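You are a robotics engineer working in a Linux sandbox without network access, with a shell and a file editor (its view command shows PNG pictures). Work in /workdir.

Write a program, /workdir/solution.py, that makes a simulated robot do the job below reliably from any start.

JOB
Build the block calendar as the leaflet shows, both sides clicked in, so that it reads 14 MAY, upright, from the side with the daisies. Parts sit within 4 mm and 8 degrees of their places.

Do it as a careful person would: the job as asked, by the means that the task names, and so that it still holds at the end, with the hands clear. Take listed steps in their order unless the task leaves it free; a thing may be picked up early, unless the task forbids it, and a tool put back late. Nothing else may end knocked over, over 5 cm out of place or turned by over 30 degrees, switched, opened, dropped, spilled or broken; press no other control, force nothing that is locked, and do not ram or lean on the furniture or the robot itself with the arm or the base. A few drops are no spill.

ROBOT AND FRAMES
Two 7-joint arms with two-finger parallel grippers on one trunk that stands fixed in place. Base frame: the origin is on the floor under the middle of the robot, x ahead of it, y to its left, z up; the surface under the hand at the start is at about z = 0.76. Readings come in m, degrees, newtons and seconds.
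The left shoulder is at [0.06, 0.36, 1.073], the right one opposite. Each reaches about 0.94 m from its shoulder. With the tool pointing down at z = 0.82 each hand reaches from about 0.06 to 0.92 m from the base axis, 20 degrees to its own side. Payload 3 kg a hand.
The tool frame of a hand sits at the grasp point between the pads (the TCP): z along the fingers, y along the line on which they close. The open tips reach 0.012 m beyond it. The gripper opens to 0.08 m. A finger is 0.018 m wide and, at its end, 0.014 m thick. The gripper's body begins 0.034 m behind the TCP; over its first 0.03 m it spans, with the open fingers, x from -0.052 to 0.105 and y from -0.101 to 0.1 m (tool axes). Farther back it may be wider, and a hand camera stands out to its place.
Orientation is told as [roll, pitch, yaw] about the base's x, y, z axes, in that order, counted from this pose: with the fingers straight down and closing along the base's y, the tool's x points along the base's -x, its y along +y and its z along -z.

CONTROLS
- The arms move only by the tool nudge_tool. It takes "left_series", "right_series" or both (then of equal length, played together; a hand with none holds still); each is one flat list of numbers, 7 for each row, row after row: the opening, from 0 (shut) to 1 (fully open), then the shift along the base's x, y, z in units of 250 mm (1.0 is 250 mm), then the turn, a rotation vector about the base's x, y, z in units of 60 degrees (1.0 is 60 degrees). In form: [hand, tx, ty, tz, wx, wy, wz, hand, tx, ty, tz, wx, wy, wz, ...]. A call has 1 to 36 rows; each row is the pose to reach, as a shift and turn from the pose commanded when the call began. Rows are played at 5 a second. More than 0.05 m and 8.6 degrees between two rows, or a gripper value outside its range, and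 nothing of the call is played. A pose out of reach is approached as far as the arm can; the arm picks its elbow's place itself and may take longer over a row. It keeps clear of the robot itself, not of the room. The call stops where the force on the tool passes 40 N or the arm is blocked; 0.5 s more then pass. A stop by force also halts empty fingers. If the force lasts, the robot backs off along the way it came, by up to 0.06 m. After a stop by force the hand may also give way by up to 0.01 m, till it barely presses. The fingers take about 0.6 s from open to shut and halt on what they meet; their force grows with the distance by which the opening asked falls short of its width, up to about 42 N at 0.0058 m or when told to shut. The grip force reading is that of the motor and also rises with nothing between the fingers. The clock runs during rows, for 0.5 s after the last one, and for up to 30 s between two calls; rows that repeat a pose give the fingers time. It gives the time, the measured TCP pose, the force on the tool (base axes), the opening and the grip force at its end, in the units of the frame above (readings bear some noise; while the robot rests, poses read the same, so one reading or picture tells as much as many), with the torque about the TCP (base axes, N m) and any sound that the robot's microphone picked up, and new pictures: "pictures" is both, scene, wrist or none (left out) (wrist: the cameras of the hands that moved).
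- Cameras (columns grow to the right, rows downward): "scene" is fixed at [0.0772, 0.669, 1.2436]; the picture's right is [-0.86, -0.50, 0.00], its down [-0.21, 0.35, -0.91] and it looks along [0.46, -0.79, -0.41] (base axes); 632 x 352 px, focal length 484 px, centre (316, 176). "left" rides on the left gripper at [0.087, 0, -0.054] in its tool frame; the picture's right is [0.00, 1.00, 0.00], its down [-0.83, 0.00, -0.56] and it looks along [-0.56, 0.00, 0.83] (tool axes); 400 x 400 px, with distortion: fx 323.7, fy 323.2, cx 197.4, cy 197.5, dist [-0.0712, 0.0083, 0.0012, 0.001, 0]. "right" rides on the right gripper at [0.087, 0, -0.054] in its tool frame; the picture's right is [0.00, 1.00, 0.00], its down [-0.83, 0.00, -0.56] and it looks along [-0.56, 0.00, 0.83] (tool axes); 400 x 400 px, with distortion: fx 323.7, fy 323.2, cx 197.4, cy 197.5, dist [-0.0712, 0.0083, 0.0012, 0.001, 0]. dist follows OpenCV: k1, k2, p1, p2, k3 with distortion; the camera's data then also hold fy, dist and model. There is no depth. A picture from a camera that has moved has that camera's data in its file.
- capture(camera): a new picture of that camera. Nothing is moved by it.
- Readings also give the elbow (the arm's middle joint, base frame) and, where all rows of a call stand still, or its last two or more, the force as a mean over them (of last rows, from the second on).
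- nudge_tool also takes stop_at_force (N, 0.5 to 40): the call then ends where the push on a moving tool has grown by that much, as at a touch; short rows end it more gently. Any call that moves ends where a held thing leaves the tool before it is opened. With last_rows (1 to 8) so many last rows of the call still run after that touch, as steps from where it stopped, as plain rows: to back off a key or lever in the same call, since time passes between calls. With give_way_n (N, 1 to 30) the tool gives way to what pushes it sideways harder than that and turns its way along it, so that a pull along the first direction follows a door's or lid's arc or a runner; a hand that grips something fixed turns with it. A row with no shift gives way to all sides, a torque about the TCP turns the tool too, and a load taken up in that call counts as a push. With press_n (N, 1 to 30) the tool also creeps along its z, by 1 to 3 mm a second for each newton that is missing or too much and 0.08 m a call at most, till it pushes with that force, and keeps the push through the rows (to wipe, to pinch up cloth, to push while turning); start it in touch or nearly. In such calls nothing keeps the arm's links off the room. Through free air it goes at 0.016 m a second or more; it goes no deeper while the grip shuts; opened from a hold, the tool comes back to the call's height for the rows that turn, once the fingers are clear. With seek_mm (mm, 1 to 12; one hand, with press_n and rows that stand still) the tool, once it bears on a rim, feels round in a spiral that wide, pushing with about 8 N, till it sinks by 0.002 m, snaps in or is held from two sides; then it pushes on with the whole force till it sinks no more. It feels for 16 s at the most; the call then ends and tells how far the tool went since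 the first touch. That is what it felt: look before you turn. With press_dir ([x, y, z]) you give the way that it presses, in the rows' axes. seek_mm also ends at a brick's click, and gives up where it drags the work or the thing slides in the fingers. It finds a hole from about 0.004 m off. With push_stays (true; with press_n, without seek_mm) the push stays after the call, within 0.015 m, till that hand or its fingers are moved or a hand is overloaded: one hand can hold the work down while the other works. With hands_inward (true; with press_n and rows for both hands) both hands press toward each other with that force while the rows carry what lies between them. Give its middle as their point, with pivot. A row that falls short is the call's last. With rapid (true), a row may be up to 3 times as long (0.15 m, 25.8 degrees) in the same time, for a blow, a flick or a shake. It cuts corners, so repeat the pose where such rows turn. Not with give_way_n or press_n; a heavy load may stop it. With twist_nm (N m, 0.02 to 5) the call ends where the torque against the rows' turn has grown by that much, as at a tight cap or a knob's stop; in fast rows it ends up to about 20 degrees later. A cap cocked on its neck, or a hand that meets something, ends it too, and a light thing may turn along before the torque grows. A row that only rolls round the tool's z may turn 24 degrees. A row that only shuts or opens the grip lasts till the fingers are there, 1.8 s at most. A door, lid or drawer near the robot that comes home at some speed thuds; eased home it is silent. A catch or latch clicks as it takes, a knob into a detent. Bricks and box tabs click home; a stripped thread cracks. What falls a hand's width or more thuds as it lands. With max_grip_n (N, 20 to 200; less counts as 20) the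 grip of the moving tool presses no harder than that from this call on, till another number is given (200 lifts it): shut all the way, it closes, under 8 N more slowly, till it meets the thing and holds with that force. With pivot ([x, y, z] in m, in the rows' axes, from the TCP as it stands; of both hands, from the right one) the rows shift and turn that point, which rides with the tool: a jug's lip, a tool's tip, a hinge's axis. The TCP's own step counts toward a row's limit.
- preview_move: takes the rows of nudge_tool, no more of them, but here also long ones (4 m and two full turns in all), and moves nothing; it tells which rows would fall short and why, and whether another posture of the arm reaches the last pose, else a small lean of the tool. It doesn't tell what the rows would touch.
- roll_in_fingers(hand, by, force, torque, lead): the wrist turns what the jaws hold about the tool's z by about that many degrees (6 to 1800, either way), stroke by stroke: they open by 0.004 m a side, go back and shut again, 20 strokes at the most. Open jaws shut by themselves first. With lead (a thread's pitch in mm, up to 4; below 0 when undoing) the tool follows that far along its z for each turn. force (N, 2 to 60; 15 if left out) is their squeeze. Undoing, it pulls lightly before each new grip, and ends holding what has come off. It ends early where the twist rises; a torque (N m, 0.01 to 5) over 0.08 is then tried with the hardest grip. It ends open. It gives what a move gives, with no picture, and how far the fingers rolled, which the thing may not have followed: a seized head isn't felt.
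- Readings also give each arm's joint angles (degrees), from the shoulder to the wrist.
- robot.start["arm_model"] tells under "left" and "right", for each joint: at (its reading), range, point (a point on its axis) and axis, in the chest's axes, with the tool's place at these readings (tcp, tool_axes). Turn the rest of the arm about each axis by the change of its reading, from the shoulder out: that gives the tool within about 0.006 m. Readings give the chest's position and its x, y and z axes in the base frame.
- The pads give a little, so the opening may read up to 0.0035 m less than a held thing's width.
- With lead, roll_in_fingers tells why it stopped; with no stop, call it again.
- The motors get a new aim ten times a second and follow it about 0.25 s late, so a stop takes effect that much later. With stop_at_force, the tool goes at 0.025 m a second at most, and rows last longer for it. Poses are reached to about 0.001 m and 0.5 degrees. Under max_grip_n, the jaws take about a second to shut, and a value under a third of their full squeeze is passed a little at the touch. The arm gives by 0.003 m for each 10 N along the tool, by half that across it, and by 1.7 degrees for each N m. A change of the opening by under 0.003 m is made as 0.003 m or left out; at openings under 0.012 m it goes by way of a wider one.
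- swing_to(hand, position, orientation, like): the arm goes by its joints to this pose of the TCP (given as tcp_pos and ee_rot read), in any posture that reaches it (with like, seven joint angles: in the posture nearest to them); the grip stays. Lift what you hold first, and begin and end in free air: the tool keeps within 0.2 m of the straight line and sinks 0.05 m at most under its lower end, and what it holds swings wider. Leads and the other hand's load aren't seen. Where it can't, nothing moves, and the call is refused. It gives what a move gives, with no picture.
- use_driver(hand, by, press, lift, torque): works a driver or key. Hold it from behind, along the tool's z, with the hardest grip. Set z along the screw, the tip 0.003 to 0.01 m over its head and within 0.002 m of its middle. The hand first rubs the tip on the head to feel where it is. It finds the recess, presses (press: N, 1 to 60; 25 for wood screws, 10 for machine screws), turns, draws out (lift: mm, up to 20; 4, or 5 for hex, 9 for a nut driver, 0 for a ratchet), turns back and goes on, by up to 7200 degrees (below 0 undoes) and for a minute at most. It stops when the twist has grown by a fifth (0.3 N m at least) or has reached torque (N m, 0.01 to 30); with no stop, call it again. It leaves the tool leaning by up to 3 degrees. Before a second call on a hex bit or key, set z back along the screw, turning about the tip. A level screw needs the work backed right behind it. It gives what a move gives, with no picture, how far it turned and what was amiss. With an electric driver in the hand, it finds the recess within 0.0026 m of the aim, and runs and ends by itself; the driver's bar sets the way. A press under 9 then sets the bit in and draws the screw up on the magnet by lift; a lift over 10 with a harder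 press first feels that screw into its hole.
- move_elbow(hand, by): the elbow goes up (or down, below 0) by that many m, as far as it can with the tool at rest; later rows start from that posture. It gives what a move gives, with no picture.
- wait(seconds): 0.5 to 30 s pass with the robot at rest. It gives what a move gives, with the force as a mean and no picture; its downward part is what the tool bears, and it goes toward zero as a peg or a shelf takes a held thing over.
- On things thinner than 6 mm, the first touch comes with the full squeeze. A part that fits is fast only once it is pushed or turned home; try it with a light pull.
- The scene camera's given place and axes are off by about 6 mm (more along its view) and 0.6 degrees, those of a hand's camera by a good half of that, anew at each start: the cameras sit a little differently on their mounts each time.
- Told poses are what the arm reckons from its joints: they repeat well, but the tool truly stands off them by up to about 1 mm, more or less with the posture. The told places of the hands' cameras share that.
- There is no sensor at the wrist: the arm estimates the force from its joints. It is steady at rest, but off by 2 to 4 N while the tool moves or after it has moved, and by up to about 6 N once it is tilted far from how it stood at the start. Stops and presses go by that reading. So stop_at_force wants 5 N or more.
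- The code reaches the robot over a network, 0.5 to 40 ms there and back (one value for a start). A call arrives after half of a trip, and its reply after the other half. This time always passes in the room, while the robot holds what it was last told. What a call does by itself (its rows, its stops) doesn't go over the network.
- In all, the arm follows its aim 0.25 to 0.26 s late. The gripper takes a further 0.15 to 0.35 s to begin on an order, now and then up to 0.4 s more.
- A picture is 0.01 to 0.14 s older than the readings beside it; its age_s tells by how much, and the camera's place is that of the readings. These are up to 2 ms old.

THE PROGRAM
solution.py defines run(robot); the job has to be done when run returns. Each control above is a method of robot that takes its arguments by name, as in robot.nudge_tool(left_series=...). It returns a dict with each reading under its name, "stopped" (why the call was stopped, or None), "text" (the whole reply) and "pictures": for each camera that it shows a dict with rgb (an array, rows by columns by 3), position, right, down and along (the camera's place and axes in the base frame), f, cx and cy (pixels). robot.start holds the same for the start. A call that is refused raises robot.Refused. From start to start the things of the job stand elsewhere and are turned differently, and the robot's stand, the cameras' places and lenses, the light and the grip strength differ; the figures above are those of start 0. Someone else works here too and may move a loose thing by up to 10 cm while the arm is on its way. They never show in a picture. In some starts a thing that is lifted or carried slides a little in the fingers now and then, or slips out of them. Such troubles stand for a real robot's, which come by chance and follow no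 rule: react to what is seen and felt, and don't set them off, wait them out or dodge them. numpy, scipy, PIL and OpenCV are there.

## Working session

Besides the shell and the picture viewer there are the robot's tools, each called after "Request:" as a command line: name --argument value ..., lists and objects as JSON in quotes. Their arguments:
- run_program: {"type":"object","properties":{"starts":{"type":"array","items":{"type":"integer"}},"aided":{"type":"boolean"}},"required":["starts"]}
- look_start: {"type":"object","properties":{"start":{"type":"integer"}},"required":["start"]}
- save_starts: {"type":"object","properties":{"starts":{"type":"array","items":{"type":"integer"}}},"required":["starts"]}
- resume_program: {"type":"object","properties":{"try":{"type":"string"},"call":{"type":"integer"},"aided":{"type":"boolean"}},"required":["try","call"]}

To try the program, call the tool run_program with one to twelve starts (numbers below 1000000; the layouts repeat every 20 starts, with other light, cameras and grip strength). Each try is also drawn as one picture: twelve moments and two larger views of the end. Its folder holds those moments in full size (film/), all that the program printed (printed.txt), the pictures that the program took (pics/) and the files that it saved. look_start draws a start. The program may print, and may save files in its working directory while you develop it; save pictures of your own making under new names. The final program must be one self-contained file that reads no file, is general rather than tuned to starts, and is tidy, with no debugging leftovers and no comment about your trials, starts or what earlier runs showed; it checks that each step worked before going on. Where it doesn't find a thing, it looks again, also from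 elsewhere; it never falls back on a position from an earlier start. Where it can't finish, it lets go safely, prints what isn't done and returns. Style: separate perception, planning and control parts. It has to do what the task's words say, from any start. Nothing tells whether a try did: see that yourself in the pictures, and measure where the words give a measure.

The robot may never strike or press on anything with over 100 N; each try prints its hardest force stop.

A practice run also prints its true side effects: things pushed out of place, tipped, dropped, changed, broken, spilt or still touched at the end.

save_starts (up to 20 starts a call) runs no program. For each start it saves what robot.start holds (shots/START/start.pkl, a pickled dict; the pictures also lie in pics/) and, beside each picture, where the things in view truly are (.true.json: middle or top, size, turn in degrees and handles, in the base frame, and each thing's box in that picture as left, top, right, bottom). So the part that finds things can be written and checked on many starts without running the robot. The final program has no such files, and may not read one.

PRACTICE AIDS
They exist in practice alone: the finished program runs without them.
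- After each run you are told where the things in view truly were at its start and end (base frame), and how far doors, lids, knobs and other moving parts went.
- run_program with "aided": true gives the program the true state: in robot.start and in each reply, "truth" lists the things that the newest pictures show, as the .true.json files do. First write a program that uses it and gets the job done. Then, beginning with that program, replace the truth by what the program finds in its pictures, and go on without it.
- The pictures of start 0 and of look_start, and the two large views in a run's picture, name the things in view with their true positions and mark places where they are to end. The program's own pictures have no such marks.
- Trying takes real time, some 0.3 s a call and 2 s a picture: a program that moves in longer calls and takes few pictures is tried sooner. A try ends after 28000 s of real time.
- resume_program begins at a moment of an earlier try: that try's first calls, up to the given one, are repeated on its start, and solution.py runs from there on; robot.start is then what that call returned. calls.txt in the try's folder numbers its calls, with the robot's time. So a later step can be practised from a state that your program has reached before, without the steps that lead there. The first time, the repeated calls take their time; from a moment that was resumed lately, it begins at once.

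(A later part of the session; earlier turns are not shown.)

```bash
cd /workdir; cat src/50_cell.py
```

```text
class Cell:
    """Both hands and the scene: gets a hand somewhere safely and keeps the scene up to date."""

    CLOSE_UP = (0.15, 0.19)

    def __init__(self, robot):
        self.hands = [Hand(robot, "left"), Hand(robot, "right")]
        self.first_pictures = [hand.picture(robot.start["pictures"][hand.name])
                               for hand in self.hands]
        self.scene = None
        self.active = self.hands[0]
        self.calendar_strayed = False

    def other(self, hand):
        return self.hands[1 - self.hands.index(hand)]

    def obstacles(self, hand):
        return self.scene.obstacles([hand.load.part] if hand.load else [])

    def route(self, hand, goal):
        other = self.other(hand)
        obstacles = Boxes.union([self.obstacles(hand), other.body().moved(other.aim)])
        for margin in (15 * MM, 7 * MM, 2 * MM):
            waypoints = plan_route(hand.kinematics, hand.aim, goal, hand.body(), obstacles, margin)
            if waypoints is not None:
                return waypoints
        raise Setback(f"the {hand.name} hand has no clear way")

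    def park(self, hand):
        home = tool_pose((0.42, 0.52 * hand.side, 1.05), 0)
        if distance_and_angle(hand.aim, home)[0] > 0.02:
            hand.travel(self.route(hand, home))

    def move(self, hand, goal):
        self.park(self.other(hand))
        self.active = hand
        if hand.wound_up and not hand.load:
            self.park(hand)
            hand.unwind()
        hand.travel(self.route(hand, goal))

    def look_at(self, points, distances=CLOSE_UP, hands=None, earlier=(), without=(),
                facing=None):
        """A picture that shows as much of the points as it can, unlike the earlier pictures."""
        scene, target, options = self.scene, np.mean(points, axis=0), []
        loaded = [hand for hand in self.hands if hand.load]
        blockers = view_blockers(scene, [*without, *(hand.load.part for hand in loaded)])
        for hand in hands or loaded or self.hands:
            frames = viewpoints(hand, target, distances, self.obstacles(hand))
            if (hand is self.active and not earlier and not hand.load
                    and aims_at(hand, target, max(distances))):
                frames = np.concatenate([frames, hand.aim[None]])
            cameras = frames @ hand.camera_on_tool
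            unseen = np.array([unseen_share(hand, frame, points, blockers) for frame in frames])
            costs = effort(hand, frames) + 25 * unseen
            if hand is not self.active:
                costs += 30 if earlier else 4
            if facing is not None:
                costs += 60 * (cameras[:, :3, 2] @ facing)
            for picture in earlier:
                costs += 40 * np.maximum(cameras[:, :3, 2] @ picture.camera[:3, 2] - 0.75, 0)
            options += zip(costs, itertools.repeat(hand), frames)
        for _, hand, frame in sorted(options, key=lambda option: option[0])[:8]:
            try:
                if distance_and_angle(frame, hand.aim) > (1 * MM, 0):
                    self.move(hand, frame)
                return hand.look()
            except Setback:
                if hand.reply["stopped"]:
                    raise
        raise Setback("no hand gets a view")

    def look_at_front(self, angle):
        """A picture that shows the calendar's date and month, from that far round to a side."""
        plinth = self.scene.poses[PLINTH]
        faces = np.array([(x, -13, z) for x in (-34, 0, 34) for z in (3, 20, 44)]) * MM
        return self.look_at(apply(plinth, faces), facing=turn(EZ, angle) @ -plinth[:3, 1])

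    def find_board(self):
        pictures = list(self.first_pictures)
        for ahead in (0.58, 0.7, 0.47):
            for hand in self.hands:
                hand.travel([hand.aim, tool_pose((ahead, 0.2 * hand.side, 1.14), 0, 18)])
                pictures.append(hand.look())
            board = find_board(pictures)
            if board is not None:
                self.scene = Scene(board)
                return
        raise Setback("the work board isn't in sight")

    def scan(self, hand, shift=0):
        """Pictures from above of the hand's half of the board."""
        spots = [(-hand.side * along, shift, 0) for along in (0.21, 0.04)]
        return [self.look_at(apply(self.scene.board, [spot]), (0.3, 0.34), [hand])
                for spot in spots]

    def calibrate(self, hand, floor_doubt):
        """Finds the plinth and, from views all round it, how the hand's camera sits."""
        scene = self.scene
        for _ in range(3):
            overview = self.scan(hand)
            sighting = search(PLINTH, overview, scene)
            if sighting.merit < SEEN:
                overview = self.scan(hand, 0.04) + self.scan(self.other(hand), 0.04)
                sighting = search(PLINTH, overview, scene)
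            if sighting.merit < SEEN:
                continue
            scene.poses[PLINTH] = sighting.pose
            pictures = []
            for view in calibration_views(hand, sighting.pose[:3, 3], scene.obstacles()):
                self.move(hand, view)
                pictures.append(hand.look())
            scene.poses[PLINTH] = facing_right(sighting.pose, pictures, scene)
            plinth = hand.mount.calibrate(pictures, scene, floor_doubt)
            if plinth is not None:
                scene.poses[PLINTH] = plinth
                floor = plinth[2, 3] - BASE.depth(np.eye(3))
                scene.move_board(shifted(scene.board, (floor - scene.floor) * EZ))
                return overview
        raise Setback("the plinth isn't seen well enough")

    def survey(self):
        """Finds the board, sets up both cameras and notes where the parts lie."""
        self.find_board()
        scene = self.scene
        for side, seat in zip((RIGHT_SIDE, LEFT_SIDE), RACK_SEATS):
            scene.poses[side] = scene.rack @ seat
            scene.read.add(side)
        pictures = self.calibrate(self.hands[0], 1 * MM) + self.calibrate(self.hands[1], 0.2 * MM)
        board = fit_edges(BOARD, scene.board, pictures, spread((4, 4, 0.1), (0.01, 0.01, 0.5)),
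                          view_blockers(scene, []))
        scene.move_board(pose((*board.pose[:2, 3], scene.floor), levelled(board.pose[:3, :3])))
        seen = self.observe(pictures)
        for part in STEPS:
            if part.shape is not SIDE and not (part in seen and seen[part].merit > PLAIN):
                with contextlib.suppress(Setback):
                    self.locate(part)

    def observe(self, pictures, wanted=None):
        """Brings the scene up to date with the pictures. Returns the sightings by part."""
        scene, seen = self.scene, {}
        held = {hand.load.part: hand.tool @ hand.load.pose for hand in self.hands if hand.load}
        scene.poses.update(held)
        calendar = track_calendar(scene.poses[PLINTH], pictures, scene)
        if calendar.support > 0.62 and calendar.firmness > 0.45 and calendar.length > 25:
            scene.move_plinth(calendar.pose)
            seen[PLINTH] = calendar
            self.calendar_strayed = False
        elif (calendar.support < SEEN or calendar.firmness < 0.35) and calendar.length > 40:
            self.calendar_strayed = True
        for part in reversed(STEPS):
            if part in held or (part is not wanted and (part in scene.built or part.shape is SIDE)):
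                continue
            sighting = self._follow(part, pictures, part is wanted)
            if sighting.merit > SEEN:
                seen[part] = sighting
        return seen

    def _follow(self, part, pictures, wanted):
        """Looks for the part where it was, and elsewhere in the pictures if it isn't there."""
        scene, known = self.scene, part in self.scene.poses
        sought, nearby = wanted and part not in scene.built, known and not wanted
        sighting = track(part, scene.poses[part], pictures, scene) if known else Sighting(None)
        if sighting.merit < (SHARP if sought else SEEN):
            found = search(part, pictures, scene, 0.13 if nearby else np.inf)
            if found.merit > (CLEAR if nearby else SEEN) and found.rank > sighting.rank + 0.1:
                level = track(part, found.pose, pictures, scene)
                sighting = level if level.rank > found.rank - 0.05 else found
        if sought and sighting.merit < CLEAR:
            patch = find_patch(part, pictures, scene)
            gone = sighting.pose is None or (sighting.in_view > 0.7 and sighting.colour < 0.25)
            if patch is None and gone:
                scene.forget(part)
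            elif patch is not None and (
                    gone or distance_and_angle(patch, sighting.pose)[0] > part.shape.radius):
                scene.note(part, patch)
                return Sighting(None)
        if sighting.merit > SEEN and (not nearby or sighting.in_view > 0.8):
            scene.note(part, sighting.pose)
        return sighting

    def hunt(self, part):
        """Looks for a lost part: first where it was, then all over, on ever fainter leads."""
        scene, lead = self.scene, Sighting(None)
        looks = [(functools.partial(self.scan, hand, shift), enough) for shift in (0, 0.07, -0.07)
                 for hand, enough in ((self.active, SEEN), (self.other(self.active), FAINT))]
        if part in scene.last_seen:
            below = [(*scene.last_seen[part][:2, 3], scene.floor)]
            looks.insert(0, (lambda: [self.look_at(below, (0.24, 0.3))], 0.4))
        for look, enough in looks:
            with contextlib.suppress(Setback):
                pictures = look()
                if part not in self.observe(pictures, part):
                    lead = best_of([lead, search(part, pictures, scene)])
            if part not in scene.poses and lead.merit > enough:
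                scene.note(part, lead.pose)
            if part in scene.poses:
                scene.leads[part] = scene.poses[part][:3, 3]
                return
        scene.false_leads[part].clear()
        raise Setback(f"the {part.name} isn't in sight")

    def locate(self, part):
        """Looks at the part from close by until its pose, and what it reads, are sure."""
        scene, pictures, facing = self.scene, [], None
        for _ in range(9):
            if part not in scene.poses:
                self.hunt(part)
                pictures, facing = [], None
            try:
                pictures.append(self.look_at(apply(scene.poses[part], part.shape.corners),
                                             earlier=pictures, without=[part], facing=facing))
                if not self._sure_of(part, pictures):
                    facing = None
                elif self.reads(part, pictures) or facing is not None:
                    scene.leads.pop(part, None)
                    scene.false_leads[part].clear()
                    return
                elif part.shape is SIDE:
                    broad = scene.poses[part][:3, 0]
                    facing = -broad * np.sign(broad @ pictures[-1].camera[:3, 2])
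            except Setback:
                scene.forget(part)
        raise Setback(f"the {part.name} isn't seen well enough")

    def _sure_of(self, part, pictures):
        """One picture will do for a part that plainly lies level; else it takes two or three."""
        scene, before = self.scene, self.scene.poses[part]
        sighting = self.observe(pictures[-1:], part).get(part)
        if part not in scene.poses:
            return False
        plain = sighting and sighting.merit > PLAIN and scene.is_settled(part, sighting.pose)
        if distance_and_angle(before, scene.poses[part])[0] > (0.02 if plain else 0.06):
            pictures.clear()
            return False
        if plain or len(pictures) < 2:
            return plain
        sighting = search_tumbled(part, scene.poses[part], pictures[-3:], scene)
        if sighting.merit > SEEN:
            scene.note(part, sighting.pose)
        elif len(pictures) > 2:
            scene.forget(part)
        return sighting.merit > SEEN

    def reads(self, part, pictures):
        """Sets the part's pose by its marks or tabs. Tells whether it is known which is which."""
        scene, before, known = self.scene, self.scene.poses[part], part in self.scene.read
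        if part.marks:
            frame, lead = read_marks(part, before, pictures, view_blockers(scene, [part]))
        elif part.shape is SIDE and not known:
            frame, lead = read_ends(part, before, pictures[-3:], scene)
        else:
            return True
        surprise = known and distance_and_angle(frame, before)[1] > 10
        if lead > READ[part.shape] * (2 if surprise else 1):
            scene.poses[part] = frame
            scene.read.add(part)
        elif lead > READ[part.shape]:
            scene.read.discard(part)
        return part in scene.read

    def locate_gift_box(self):
        """Looks behind the board's right corner, so that the hands may come closer there."""
        scene, pictures = self.scene, []
        corner = apply(scene.board, [(BOARD_SIZE[0] / 2 + 0.04, BOARD_SIZE[1] / 2 + 0.06, 0.04)])
        for _ in range(2):
            pictures.append(self.look_at(corner, (0.26, 0.32), earlier=pictures))
        sighting = search_gift_box(pictures, scene)
        if sighting.merit > 0.4:
            scene.gift_box = sighting.pose

    def locate_calendar(self):
        """Looks at the calendar, and for it if it has been moved."""
        scene, pictures, before = self.scene, [], self.scene.poses[PLINTH]
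        for distances in ((0.2, 0.3), (0.2, 0.3), (0.3, 0.38), (0.2, 0.3), (0.2, 0.3)):
            pictures.append(self.look_at(apply(scene.poses[PLINTH], BASE.corners), distances,
                                         earlier=pictures, without=[PLINTH] + scene.built))
            if PLINTH in self.observe(pictures[-1:]):
                return
            sighting = search_calendar(pictures[-1], scene)
            if sighting.merit > 0.35 and sighting.length > 25:
                scene.move_plinth(sighting.pose)
                pictures = []
        scene.move_plinth(before)
        raise Setback("the calendar isn't seen well enough")
```

```bash
cd /workdir; cat src/24_find.py; cat src/32_plan_route.py
```

```text
FAINT, SEEN, PLAIN, CLEAR, SHARP = 0.25, 0.5, 0.68, 0.75, 0.85
READ = {BAR: 0.2, CUBE: 0.35, SIDE: 2.5}


def view_blockers(scene, without):
    blockers = [scene.things(without, "solids"), LEAFLET.moved(scene.board)]
    if scene.gift_box is not None:
        blockers.append(GIFT_BOX.shape.blocks.moved(scene.gift_box))
    return Boxes.union(blockers)


def best_of(sightings):
    return max(sightings, key=lambda sighting: sighting.rank, default=Sighting(None))


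def refine(part, guess, pictures, scene, uncertainty, reach=14):
    """The part as the pictures show it near the guess."""
    blockers = view_blockers(scene, [part])
    sighting = fit_edges(part.shape, guess, pictures, uncertainty, blockers, reach)
    sighting.colour, sighting.in_view = colour_share(part, sighting.pose, pictures, blockers)
    return sighting


def track(part, guess, pictures, scene):
    """The part near the guess: at rest and level where that fits, else however it stands."""
    def at_rest(frame):
        return refine(part, scene.settled(part, frame), pictures, scene,
                      spread((3, 3, 0.4), (0.3, 0.3, 4)))

    level = at_rest(guess)
    # A bar's long edges fit anywhere along it, and its letters can pass for an end.
    if part.shape is BAR and level.in_view > 0.9:
        slid = best_of(at_rest(level.pose @ pose(shift * MM * EX)) for shift in (-7, 7))
        if slid.rank > level.rank and slid.colour > level.colour + 0.03:
            level = slid
    level.pose = scene.between_sides(part, level.pose)
    if level.support > (PLAIN if scene.is_settled(part, guess) else SHARP):
        return level
    free = refine(part, guess, pictures, scene, spread(3, 6))
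    distance, angle = distance_and_angle(level.pose, free.pose)
    doubt = 0.25 if distance < 3.5 * MM and angle < 5 else 0.12
    return level if level.merit > free.merit - doubt else free


def facing_right(plinth, pictures, scene):
    """The plinth's pose or the opposite one, whichever has the rail where the pictures show it."""
    return max((plinth, about_face(plinth)), key=lambda guess: sum(
        refine(PLINTH, guess, [picture], scene, spread(5, (1, 1, 2)), 24).support
        for picture in pictures))


def built_up(scene):
    """What is built on the plinth, as boxes in its frame."""
    return Boxes.union(part.shape.solids.moved(part.place) for part in scene.built)


def track_calendar(guess, pictures, scene, doubt=(3, 2)):
    """The plinth near the guess, fitted together with the sides that are clicked in."""
    sides = [part for part in scene.built if part.shape is SIDE]
    whole = copy.copy(BASE)
    whole.edges = np.concatenate([apply(part.place, part.shape.edges) for part in [PLINTH] + sides])
    whole.solids = Boxes.union([BASE.solids, built_up(scene)])
    blockers, (shift, spin) = view_blockers(scene, [PLINTH] + scene.built), doubt
    sighting = fit_edges(whole, scene.settled(PLINTH, guess), pictures,
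                         spread((shift, shift, 0.5), (0.2, 0.2, spin)), blockers, 6 * shift)
    blockers = Boxes.union([blockers, built_up(scene).moved(sighting.pose)])
    sighting.colour = colour_share(PLINTH, sighting.pose, pictures, blockers)[0]
    sighting.in_view = sighting.length / 60
    return sighting


def search_calendar(picture, scene):
    """The best sighting of the calendar, wherever it stands in the picture."""
    guesses = level_candidates(PLINTH, scene.floor, picture, scene.on_board,
                               scene.things([PLINTH] + scene.built), built_up(scene))
    return best_of(track_calendar(guess, [picture], scene, (5, 4))
                   for guess in guesses + [scene.poses[PLINTH]])


def search_gift_box(pictures, scene):
    """The best sighting of the gift box on the table behind the board."""
    return best_of(refine(GIFT_BOX, guess, pictures, scene, spread((8, 8, 1), (0.2, 0.2, 4)), 24)
                   for picture in pictures for guess in level_candidates(
                       GIFT_BOX, scene.floor - BOARD_SIZE[2], picture,
                       lambda points: ~scene.on_board(points), scene.things()))


def track_load(part, guess, picture, scene):
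    """The held part. Between the pads it is apt to slide down or to turn, and hardly else."""
    across = picture.tool[:3, 1]
    lever = guess[:3, 3] - apply(picture.tool, 5 * MM * EZ)
    sink, swing = np.append(-EZ * MM, (0, 0, 0)), np.radians([*np.cross(across, lever), *across])
    lopsided = min(0.1 + abs(np.cross(lever, EZ) @ across) / (20 * MM), 1.0)
    play = spread((1.3, 0.6, 0.2), (0.4, 0.1, 0.4), picture.tool[:3, :3])
    near = refine(part, guess, [picture], scene,
                  np.column_stack([play, 0.6 * sink, lopsided * swing]), 18)
    if near.support > SHARP and distance_and_angle(guess, near.pose)[0] < 3.5 * MM:
        return near
    loose = np.column_stack([1.5 * play, 3 * sink, 5 * lopsided * swing])
    tries = [refine(part, twisted(guess, depth * sink + angle * swing), [picture], scene, loose, 28)
             for angle in (0, 12, -12) for depth in (0, 5, 10)]

    def credit(sighting):
        turned = distance_and_angle(guess, sighting.pose)[1] > 4 * lopsided + 1
        risen = sighting.pose[2, 3] > guess[2, 3] + 1.5 * MM
        return sighting.support + 0.08 * (int(sighting is near) - int(turned) - int(risen))

    return max(tries + [near], key=credit)


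def read_ends(part, frame, pictures, scene):
    """Turns a side's fitted pose so that its longer tab is where the pictures show it.

    Returns that pose and its lead: how many pieces of edge fewer it leaves unexplained.
    """
    def unexplained(sighting):
        return sighting.length * (1 - sighting.support) if sighting.length else 99.0

    kept, turned = (min((refine(part, way @ pose(shift * MM * EZ), pictures, scene,
                                spread(1.5, 2), 10) for shift in (0, 3, -3)), key=unexplained)
                    for way in (frame, frame @ OTHER_END_UP))
    lead = unexplained(kept) - unexplained(turned)
    return (turned.pose if lead > 0 else frame), abs(lead)


def sobered(picture, part, scene):
    """A copy in which the part's colour counts for less where it might be there without it.

    That is on the fingers, the rack, the leaflet, things of a like colour and off the board.
    """
    alike = [part.colour] + [other for colour, other, _ in LOOKALIKES if colour == part.colour]
    unlike = [other for other in scene.poses if other is part or other.colour not in alike]
    decoys = Boxes.union([view_blockers(scene, unlike), picture.fingers]).grown(2 * MM)
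    columns, rows = np.meshgrid(*(np.arange(1.5, size, 4) for size in picture.size))
    ends = picture.on_plane(np.column_stack([columns.ravel(), rows.ravel()]), scene.floor + 3 * MM)
    doubtful = decoys.hide(ends, picture.camera[:3, 3]) | ~scene.on_board(ends)
    limit = cv2.erode(np.float32(1 - 0.5 * doubtful.reshape(rows.shape)), np.ones((3, 3)))
    sober = copy.copy(picture)
    sober.edginess = picture.edginess
    sober.likeness = {part.colour: np.minimum(picture.likeness[part.colour],
                                              cv2.resize(limit, picture.size))}
    return sober


def suspicion(part, frame, picture, sober):
    """What speaks against a pose: its colour goes on past its outline, or would be there anyway."""
    covered, spilt, _ = rough_fits(part, frame[None], sober)
    return 0.25 * spilt[0] + 0.4 * (rough_fits(part, frame[None], picture)[0] - covered)[0]


def find_patch(part, pictures, scene):
    """A rough pose at the largest patch of the part's colour that nothing else explains."""
    best, largest = None, 150 * MM ** 2
    for picture in pictures:
        mask = np.uint8(sobered(picture, part, scene).likeness[part.colour] > 0.6)
        _, _, stats, middles = cv2.connectedComponentsWithStats(
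            cv2.morphologyEx(mask, cv2.MORPH_OPEN, np.ones((5, 5), np.uint8)))
        spots = picture.on_plane(middles[1:], scene.floor + 15 * MM)
        scales = picture.homogeneous(spots)[:, 2] / picture.lens[0, 0]
        for spot, area in zip(spots, stats[1:, cv2.CC_STAT_AREA] * scales ** 2):
            if area > largest and scene.untried(part, spot[None])[0]:
                best, largest = pose(spot, part.shape.stance), area
    return best


def search(part, pictures, scene, radius=np.inf):
    """The best sighting of the part resting within the radius of where it was last seen."""
    last = scene.poses.get(part, scene.last_seen.get(part))
    slack = max(picture.mount.slack for picture in pictures) / MM
    uncertainty = spread((2 + slack, 2 + slack, slack), (2, 2, 6))
    others = scene.things([part])
    sightings = [refine(part, socket, pictures, scene, uncertainty)
                 for socket in scene.sockets(part)]

    def strayed(points):
        return 0.0 if last is None else np.linalg.norm((points - last[:3, 3])[..., :2], axis=-1)

    def allowed(covers, points):
        return covers(points) & (strayed(points) < radius) & scene.untried(part, points)

    for picture in pictures:
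        sober = sobered(picture, part, scene)
        same_hand = [other for other in pictures if other.mount is picture.mount]
        for floor, covers in scene.floors(part):
            odd = floor > scene.floor and (last is None or not scene.over_plinth(last[:3, 3]))
            for guess in level_candidates(part, floor, sober, functools.partial(allowed, covers),
                                          others):
                sighting = refine(part, guess, same_hand, scene, uncertainty)
                sighting.doubt = (suspicion(part, sighting.pose, picture, sober) + 0.12 * odd
                                  + 0.5 * max(strayed(guess[:3, 3]) - 0.12, 0))
                sightings.append(sighting)
    return best_of(sighting for sighting in sightings if sighting.merit > FAINT)


def search_tumbled(part, guess, pictures, scene):
    """The part about where the guess is, however it leans, from pictures of different sides."""
    blockers = view_blockers(scene, [part])
    sober = [sobered(picture, part, scene) for picture in pictures]

    def judged(sighting):
        gaps = part.shape.solids.clearance(sighting.pose, blockers)[0]
        corners = apply(sighting.pose, part.shape.corners)
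        propped = (gaps < 3 * MM or scene.is_settled(part, sighting.pose)
                   or 0 < scene.on_board(corners).mean() < 1)
        sighting.doubt = 0.25 * (gaps < -3 * MM or not propped) + 0.8 * np.mean(
            [suspicion(part, sighting.pose, *pair) for pair in zip(pictures, sober)])
        return sighting

    guesses = tumbled_candidates(part, guess[:3, 3], scene.floor - BOARD_SIZE[2], sober,
                                 Boxes.union([blockers, BOARD.blocks.moved(scene.board)]))
    if part.shape is SIDE:
        guesses += [frame @ OTHER_END_UP for frame in guesses]
    best = best_of(judged(refine(part, frame, pictures, scene, spread(3, 6)))
                   for frame in guesses + [guess] + scene.sockets(part))
    best, plain = (judged(track(part, frame, pictures, scene)) for frame in (best.pose, guess))
    return plain if plain.rank > best.rank - 0.08 else best


def plan_route(kinematics, start, goal, body, obstacles, margin):
    """Waypoints that take the body (boxes in the tool's frame) clear of everything, or None."""
    ends = np.array([start, goal])
    tight = np.minimum(body.clearance(ends, obstacles), margin) - 1.5 * MM
    leeway = min(0.0, kinematics.room(ends).min()) - 4
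    for height, retreat in route_options(ends[:, 2, 3].max()):
        bends = [] if height is None else [
            shifted(end, (-retreat, 0, height - end[2, 3])) for end in ends]
        waypoints = [start] + [bend for bend, end in zip(bends, ends)
                               if distance_and_angle(bend, end)[0] > 2 * MM] + [goal]
        frames = kinematics.along(waypoints)
        away = np.linalg.norm(frames[:, None, :3, 3] - ends[:, :3, 3], axis=2)
        wanted = np.minimum((tight + 0.15 * away).min(1), margin)
        if (kinematics.room(frames).min() > leeway
                and (body.clearance(frames, obstacles) >= wanted).all()):
            return waypoints
    return None


def route_options(height):
    """Straight on first; then ever higher, also drawn back toward the robot."""
    yield None, 0.0
    for rise in (0.0, 0.025, 0.05, 0.08, 0.12, 0.17, 0.23):
        for retreat in (0.0, 0.04, 0.1):
            if retreat < rise + 0.01:
                yield height + rise, retreat


def viewpoints(hand, target, distances, obstacles, leans=(-15, 0, 15, 30), sways=(0,)):
    """All tool poses in reach and clear from which the hand's camera looks at the point.

    The point is seen above the picture's middle; with a load, well above it or beside it.
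    """
    spots = [(0, -0.35, 1), (0.42, -0.05, 1), (-0.42, -0.05, 1)] if hand.load else [(0, -0.1, 1)]
    frames = []
    for yaw, lean, sway in itertools.product(range(0, 360, 15), leans, sways):
        frame = tool_pose((0, 0, 0), yaw, lean, sway)
        aimed_at = apply(frame @ hand.camera_on_tool, np.multiply.outer(distances, spots))
        frames += [shifted(frame, target - point) for point in aimed_at.reshape(-1, 3)]
    frames = np.array(frames)
    frames = frames[hand.kinematics.room(frames) > 4]
    return frames[hand.body().clearance(frames, obstacles) > 22 * MM]


def unseen_share(hand, frame, points, blockers):
    """How many of the points would be hidden or out of the picture with the tool at that pose."""
    camera = frame @ hand.camera_on_tool
    if hand.load:
        carried = hand.load.part.shape.blocks.moved(frame @ hand.load.pose)
        blockers = Boxes.union([blockers, carried])
    x, y, z = apply(inverse(camera), points).T
    return np.mean(blockers.hide(points, camera[:3, 3]) | (np.maximum(abs(x), abs(y)) > 0.58 * z))


def aims_at(hand, target, distance):
    """Tells whether the hand's camera has the point well in its picture, within that distance."""
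    x, y, z = apply(inverse(hand.aim @ hand.camera_on_tool), target)
    return 0.6 * distance < z < 1.1 * distance and abs(x) < 0.3 * z and abs(y + 0.1 * z) < 0.3 * z


def effort(hand, frames):
    """About how many seconds the hand takes to each of the poses."""
    yaws = hand.kinematics.wrist_yaw(frames) - hand.kinematics.wrist_yaw(hand.aim)
    return (np.linalg.norm(frames[:, :3, 3] - hand.aim[:3, 3], axis=1) / 0.15
            + np.abs(np.degrees(yaws)) / 35)


def calibration_views(hand, target, obstacles, count=7):
    """Views of the point that differ as much as they can, in the order of the wrist's turn."""
    frames = viewpoints(hand, target, (0.16, 0.2), obstacles, (-15, 0, 25), (-20, 0, 20))
    if len(frames) < count:
        return []
    rotations = frames[:, :3, :3].reshape(-1, 9)
    chosen = [int(np.argmin(effort(hand, frames)))]
    while len(chosen) < count:
        apart = np.linalg.norm(rotations[:, None] - rotations[chosen], axis=2).min(1)
        chosen.append(int(np.argmax(apart)))
    views = frames[chosen][np.argsort(hand.kinematics.wrist_yaw(frames[chosen]))]
    return views if np.diff(effort(hand, views[[0, -1]])) > 0 else views[::-1]
```

```bash
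cd /workdir; cat src/60_job.py; cat runs/047_start120/printed.txt; ls runs/047_start120 runs/047_start120/pics | head -30; ls runs/047_start120/pics | wc -l
```

```text
# ======================================================================================
# Job
# ======================================================================================

class Builder:
    """Does the leaflet's steps in order, and takes up again whatever didn't come off."""

    ROUNDS = 60
    SETBACKS = 12

    def __init__(self, robot):
        self.cell = Cell(robot)
        self.clicked = set()
        self.corner_seen = False
        self.loosenings = []
        self.mishaps = collections.defaultdict(list)
        self.setbacks = collections.Counter()

    @property
    def scene(self):
        return self.cell.scene

    def missing(self):
        return [part for part in STEPS if self.scene is None or part not in self.scene.built]

    def build(self):
        self.cell.survey()
        for _ in range(self.ROUNDS):
            part = next(iter(self.missing()), None)
            try:
                self.free_hands()
                if part is not None:
                    self.advance(part)
                elif self.inspect():
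                    return
            except Setback as setback:
                print(f"Trying again: {setback}.")
                self.setbacks[part] += 1
                if self.setbacks[part] > self.SETBACKS:
                    raise
        raise Setback("it takes too many goes")

    def sits(self, part, distance=2.5 * MM, angle=4.0):
        twist = self.scene.misplacement(part)
        return (np.linalg.norm(twist[:3]) < distance
                and np.degrees(np.linalg.norm(twist[3:])) < angle)

    def advance(self, part):
        """Looks at the part and does the one thing that brings it nearer to its place."""
        cell, scene = self.cell, self.scene
        cell.locate(part)
        if cell.calendar_strayed:
            cell.locate_calendar()
            cell.locate(part)
        if self.sits(part) and (part.shape is not SIDE or part in self.clicked):
            scene.built.append(part)
            print(f"The {part.name} is in its place.")
        elif part in self.clicked:
            shift = (scene.poses[part] - scene.place(part))[:3, 3] * (1, 1, 0)
            scene.move_plinth(shifted(scene.poses[PLINTH], shift))
            cell.calendar_strayed = True
            raise Setback(f"the plinth has shifted with the {part.name}")
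        elif (plan := plan_push(part, scene, cell.hands)) is not None:
            self.push(part, plan)
        elif (other := in_the_way(part, scene, cell.hands)) is not None:
            cell.locate(other)
            self.transfer(other, self.planner(other).aside())
        else:
            self.transfer(part, self.planner(part).onward())

    def planner(self, part):
        return TransferPlanner(part, self.scene, self.cell.hands, self.mishaps[part])

    def transfer(self, part, options):
        if not options:
            self.make_room(part)
            return
        hand, grasp, width, target, final = options[0]
        attempt = (hand, self.scene.poses[part] @ grasp)
        try:
            self.grip(hand, part, grasp, width)
            if not (final and part.shape is SIDE and self.sits(part, 5 * MM, 6.0)
                    and self.click(hand, hand.tool)):
                self.carry(hand, target, final)
            self.let_go(hand)
        except Setback:
            self.mishaps[part].append(attempt)
            raise

    def make_room(self, part):
        """Sees to a part that no hand can take on its way.

        The other side will do as well for the first slot. The hands may have more room than is
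        assumed. Failing that, the part is slid free.
        """
        cell, scene = self.cell, self.scene
        if part is RIGHT_SIDE and LEFT_SIDE in scene.poses and self.planner(LEFT_SIDE).onward():
            scene.poses[part], scene.poses[LEFT_SIDE] = scene.poses[LEFT_SIDE], scene.poses[part]
            return
        if not self.corner_seen:
            self.corner_seen = True
            cell.locate_gift_box()
            return
        self.mishaps[part].clear()
        plan = plan_loosening(part, scene, cell.hands, self.loosenings)
        if plan is None:
            self.corner_seen = scene.gift_box is not None
            raise Setback(f"there is no way to move the {part.name}")
        self.loosenings.append(plan)
        self.push(part, plan)
        raise Setback(f"the {part.name} had to be slid free")

    def grip(self, hand, part, grasp, width):
        cell, scene = self.cell, self.scene
        planned = scene.poses[part]
        cell.move(hand, way_in(planned @ grasp)[0])
        picture = hand.look()
        if part not in cell.observe([picture], part):
            raise Setback(f"the {part.name} isn't where it was")
        cell.reads(part, [picture])
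        distance, angle = distance_and_angle(planned, scene.poses[part])
        if distance > 8 * MM or angle > 8:
            raise Setback(f"the {part.name} isn't where it was")
        tool = scene.poses[part] @ grasp
        gap = widest_gap(tool, width, scene.obstacles([part]))
        if gap is None:
            raise Setback(f"there is no room for the fingers at the {part.name}")

        hand.set_gap(gap)
        if hand.feel(*way_in(tool)[1:]):
            hand.back_off()
            raise Setback(f"the hand touched something above the {part.name}")
        hand.set_gap(width - SQUEEZE if width > 3 * SQUEEZE else 0)
        if not -3.5 * MM < hand.gap - width < 1.5 * MM:
            hand.set_gap(max(gap, hand.gap + SLACK))
            hand.back_off()
            raise Setback(f"the fingers didn't close on the {part.name}")
        hand.load = Load(part, inverse(grasp), width)
        hand.clicked = False

    def measure_load(self, hand):
        """Sees how the part sits in the fingers. Returns the parts that the picture shows."""
        cell, scene, part = self.cell, self.scene, hand.load.part
        hand.check_hold()
        picture = hand.look()
        sighting = track_load(part, picture.tool @ hand.load.pose, picture, scene)
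        if sighting.support < SEEN:
            return set()
        hand.load = hand.load._replace(pose=inverse(picture.tool) @ sighting.pose)
        return {part, *cell.observe([picture])}

    def carry(self, hand, target, final):
        """Lifts the gripped part and brings it down at the target."""
        cell, scene, part = self.cell, self.scene, hand.load.part
        hand.rise(lift_over(part, scene.poses[part], scene.things([part])))
        hand.check_hold()
        looked = False
        for _ in range(5):
            lift = lift_over(part, target, scene.things([part])) * EZ
            cell.move(hand, shifted(target @ inverse(hand.load.pose), lift))
            seen = self.measure_load(hand)
            if part not in seen:
                raise Setback(f"the {part.name} doesn't sit in the fingers as it should")
            if final and PLINTH not in seen and (cell.calendar_strayed or not looked):
                cell.locate_calendar()
                looked, target = True, least_turned(scene.set_downs(part), target)
                continue
            if final:
                target = least_turned(scene.set_downs(part), target)
            tool = target @ inverse(hand.load.pose)
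            if not fits(hand, tool, hand.load.width + SLACK, scene.obstacles([part])):
                raise Setback(f"the hand has no room to set the {part.name} down")
            if distance_and_angle(hand.aim, shifted(tool, lift)) > (6 * MM, 0):
                continue
            if self.lower(hand, tool, lift, final):
                return
            hand.rise(lift[2])
            looked = False
        raise Setback(f"the {part.name} doesn't go down into its place")

    def lower(self, hand, tool, lift, final):
        """Brings the held part down. Tells whether it arrived."""
        part, rightward = hand.load.part, self.scene.poses[PLINTH][:3, 0]
        way = way_down(part, tool @ hand.load.pose, lift[2], self.scene, final)
        hand.feel(*(shifted(tool, x * rightward + z * EZ) for x, z in way), stride=3.5 * MM)
        hand.check_hold()
        if part.shape is SIDE or (part is ROOF and final):
            self.find_slot(hand, tool)
        if hand.height_over(tool) > 5 * MM:
            return False
        # A side that is held by its edges or from aside would slide in the fingers under a press.
        backed = hand.load.width < 10 * MM and lean_of(tool) < 25
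        if final and part.shape is SIDE and (backed or hand.clicked):
            return self.click(hand, tool)
        return True

    @staticmethod
    def find_slot(hand, tool):
        """Feels about for the way in, for as long as a tab stands on the rim of its slot."""
        def on_rim():
            return 5 * MM < hand.height_over(tool) < 15 * MM

        along_pads = unit(np.cross(EZ, tool[:3, 1]))
        steps = np.array([1.2 * along_pads, np.cross(along_pads, EZ)]) * MM
        tries = [(0, 0), (1, 0), (-1, 0), (0, 1), (0, -1), (2, 0), (-2, 0),
                 (1, 1), (-1, 1), (-1, -1), (1, -1)]
        for shift in tries @ steps if hand.load.part.shape is SIDE else ():
            if shift.any() and on_rim():
                goal, raised = shifted(tool, shift), shifted(hand.aim, 2 * MM * EZ)
                hand.glide(raised, shifted(goal, (raised - goal)[2, 3] * EZ))
                hand.feel(goal, stride=2 * MM)
            if on_rim():
                hand.press(12)
        if on_rim():
            hand.seek()

    def click(self, hand, tool):
        """Presses the held side home in its slot. Tells whether it was heard to click.

        One that is all the way down and still doesn't click is taken to be upside down.
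        """
        part = hand.load.part
        for force in (27, 36):
            if hand.height_over(tool) > -12 * MM and not hand.clicked:
                hand.press(force)
        if hand.clicked:
            self.clicked.add(part)
        elif abs(hand.height_over(tool)) < 3.5 * MM:
            self.let_go(hand)
            self.scene.drop(part, self.scene.poses[part] @ OTHER_END_UP)
            raise Setback(f"the {part.name} doesn't click in")
        return hand.clicked

    def let_go(self, hand):
        part, scene = hand.load.part, self.scene
        scene.poses[part] = scene.settled(part, hand.tool @ hand.load.pose)
        gap = widest_gap(hand.aim, hand.load.width, scene.obstacles([part]))
        hand.set_gap(gap or hand.load.width + SLACK)
        hand.load = None
        hand.back_off()
        hand.set_gap(WIDEST_GAP)

    def push(self, part, plan):
        """Makes one stroke with the fingers against the part."""
        cell, scene, hand = self.cell, self.scene, plan.hand
        cell.move(hand, way_in(plan.start)[0])
        if self.contradicts(hand.look(), part):
            raise Setback(f"the {part.name} isn't where it was")
        hand.set_gap(plan.gap)
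        touched = hand.feel(*way_in(plan.start)[1:])
        if not touched:
            hand.feel(plan.end, force=10, stride=3 * MM)
            hand.glide(shifted(hand.aim, 2 * MM * unit((plan.start - plan.end)[:3, 3])))
            scene.poses[part] = plan.result
        hand.back_off()
        hand.set_gap(WIDEST_GAP)
        if touched:
            raise Setback(f"the hand touched something beside the {part.name}")

    def contradicts(self, picture, part):
        """Tells whether the picture shows the calendar or the part other than they were seen."""
        cell, scene = self.cell, self.scene
        before = {thing: scene.poses[thing] for thing in (PLINTH, part)}
        cell.observe([picture], part)
        return cell.calendar_strayed or any(
            thing not in scene.poses or distance_and_angle(frame, scene.poses[thing])[0] > 3 * MM
            for thing, frame in before.items())

    def inspect(self):
        """Looks the finished calendar over from the daisies. What is amiss is to be done again."""
        cell, scene = self.cell, self.scene
        pictures, amiss = [], []
        for angle in (0, 35, -35):
            pictures.append(cell.look_at_front(angle))
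            if PLINTH not in cell.observe(pictures[-1:]):
                cell.locate_calendar()
                pictures = []
                continue
            amiss = [part for part in ON_SHOW if self.looks_wrong(part, pictures)]
            if not amiss:
                return True
        if amiss:
            scene.built = STEPS[:STEPS.index(amiss[0])]
            scene.read.difference_update(amiss)
        raise Setback("the calendar doesn't look as the leaflet shows")

    def looks_wrong(self, part, pictures):
        """Tells whether the pictures show that the part is gone, is off its place or misreads."""
        scene = self.scene
        sighting = track(part, scene.poses[part], pictures, scene)
        if sighting.in_view > 0.2 and sighting.colour < 0.3:
            return True
        if sighting.merit > SEEN:
            scene.poses[part] = sighting.pose
        blockers = view_blockers(scene, [part])
        evidence = sum(mark_evidence(part.shape, scene.poses[part], mark, picture, blockers)
                       for mark in part.marks[:1] for picture in pictures)
        return evidence < 0 or not self.sits(part, 3.5 * MM, 6.0)

    def free_hands(self):
        """Sets down what a hand still holds, or notes that it is gone."""
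        for hand in self.cell.hands:
            if hand.load and not hand.lost_load:
                self.put_down(hand)
            if hand.load:
                self.scene.drop(hand.load.part, hand.tool @ hand.load.pose)
                hand.load = None
            if hand.opening < WIDEST_GAP:
                hand.set_gap(WIDEST_GAP)

    def put_down(self, hand):
        """Sets the held part down on the board, or by feel right below if there is no way."""
        scene, part = self.scene, hand.load.part
        scene.poses[part] = hand.aim @ hand.load.pose
        for target in plan_put_down(hand, scene):
            try:
                self.cell.move(hand, shifted(target @ inverse(hand.load.pose), HOVER * EZ))
            except Setback:
                hand.check_hold()
                continue
            self.measure_load(hand)
            tool = target @ inverse(hand.load.pose)
            if fits(hand, tool, hand.load.width + SLACK, scene.obstacles([part])):
                break
        else:
            tool = pose((*hand.aim[:2, 3], scene.floor + FINGER_REACH), hand.aim[:3, :3])
        hand.feel(tool)
        self.let_go(hand)

    def finish(self):
        """Leaves both hands empty and out of the way."""
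        for _ in range(3 * (self.scene is not None)):
            try:
                self.free_hands()
                for hand in (self.cell.active, self.cell.other(self.cell.active)):
                    self.cell.park(hand)
                return
            except Setback as setback:
                print(f"Clearing the hands again: {setback}.")


def run(robot):
    builder = Builder(robot)
    try:
        builder.build()
        print("The calendar is built and reads 14 MAY.")
    except Setback as setback:
        print(f"Not finished, as {setback}. Not in place: "
              + ", ".join(part.name for part in builder.missing()) + ".")
    finally:
        builder.finish()
The right side is in its place.
The left side is in its place.
The green bar is in its place.
Trying again: the orange bar isn't where it was.
Trying again: the orange bar had to be slid free.
The orange bar is in its place.
The yellow bar is in its place.
Trying again: the pink cube slipped out of the fingers.
The pink cube is in its place.
Trying again: the blue cube slipped out of the fingers.
Trying again: the blue cube isn't in sight.
Trying again: the blue cube isn't in sight.
Trying again: the blue cube isn't in sight.
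Trying again: the blue cube isn't in sight.
Trying again: the blue cube isn't in sight.
Trying again: the blue cube isn't in sight.
Trying again: the blue cube isn't in sight.
Trying again: the blue cube isn't in sight.
Trying again: the blue cube isn't in sight.
Trying again: the blue cube isn't in sight.
Trying again: the blue cube isn't in sight.
Trying again: the blue cube isn't in sight.
Not finished, as the blue cube isn't in sight. Not in place: blue cube, roof.
runs/047_start120:
calls.txt
film
film.png
pics
printed.txt
solution.py

runs/047_start120/pics:
000_left.json
000_left.png
000_right.json
000_right.png
000_scene.json
000_scene.png
002_left.json
002_left.png
004_right.json
004_right.png
008_left.json
008_left.png
010_left.json
010_left.png
013_left.json
013_left.png
015_left.json
015_left.png
018_left.json
018_left.png
020_left.json
492
```

View /workdir/runs/047_start120/film.png

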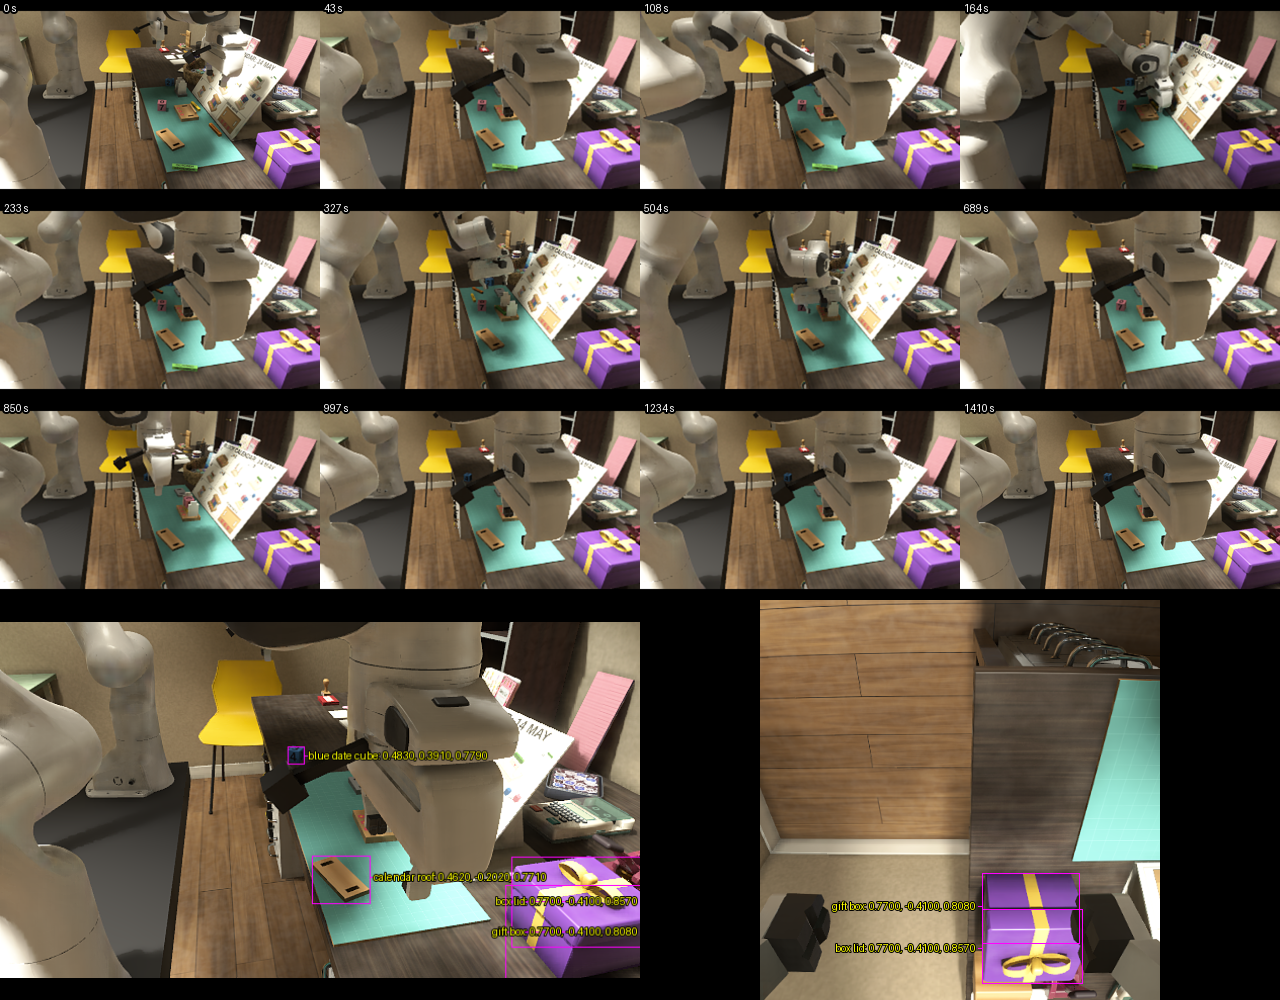

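```bash
cd /workdir; grep -n -i -E "left the tool|slip|thud|leaves" runs/047_start120/calls.txt | cut -c1-260 | head; wc -l runs/047_start120/calls.txt; sed -n 1,4p runs/047_start120/calls.txt | cut -c1-300; cat dev/pics.py; cat dev/mkr.sh; cat dev/mkc.sh; cat dev/mk.sh
```

```text
770 runs/047_start120/calls.txt
1 1.9 s nudge_tool
2 1.9 s capture
3 3.8 s nudge_tool
4 3.9 s capture
import sys; sys.path.insert(0,'/workdir/dev')
from lib import *
run=glob.glob('/workdir/runs/'+sys.argv[1])[0]; st,calls=load_log(run); want=[int(a) for a in sys.argv[2:] if a.isdigit()]
ims=[]
for name,n,k,rep in calls:
    if n in want and isinstance(rep,dict):
        for v in rep['pictures'].values():
            im=gam(v['rgb'],.7); s=1.5 if '-b' in sys.argv else 1
            im=cv2.resize(im,None,fx=s,fy=s,interpolation=cv2.INTER_CUBIC); cv2.putText(im,str(n),(5,20),0,.7,(255,255,255),2); ims.append(im)
cols=2 if '-b' in sys.argv else 3
while len(ims)%cols and len(ims)>cols: ims.append(ims[0]*0)
cv2.imwrite('/workdir/dev/m.png',np.vstack([np.hstack(ims[i:i+cols]) for i in range(0,len(ims),cols)])[:,:,::-1])
cd /workdir; echo "RESUME=('$1',$2)" > /tmp/res_cfg.py; shift; shift; python3 dev/build.py dev/logrobot.py /tmp/res_cfg.py dev/resume.py "$@" dev/trace.py; python3 -c "import ast;ast.parse(open('/workdir/solution.py').read())"
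cd /workdir; echo "CHAOS_P=${1:-0.5}; CHAOS_SEED=${2:-0}" > /tmp/chaos_cfg.py; python3 dev/build.py dev/logrobot.py dev/trace.py /tmp/chaos_cfg.py dev/chaos.py; python3 -c "import ast;ast.parse(open('/workdir/solution.py').read())"
cd /workdir; python3 dev/build.py dev/logrobot.py dev/trace.py && python3 -m pyflakes solution.py 2>/dev/null | head; python3 -c "import ast;ast.parse(open('/workdir/solution.py').read())"
```

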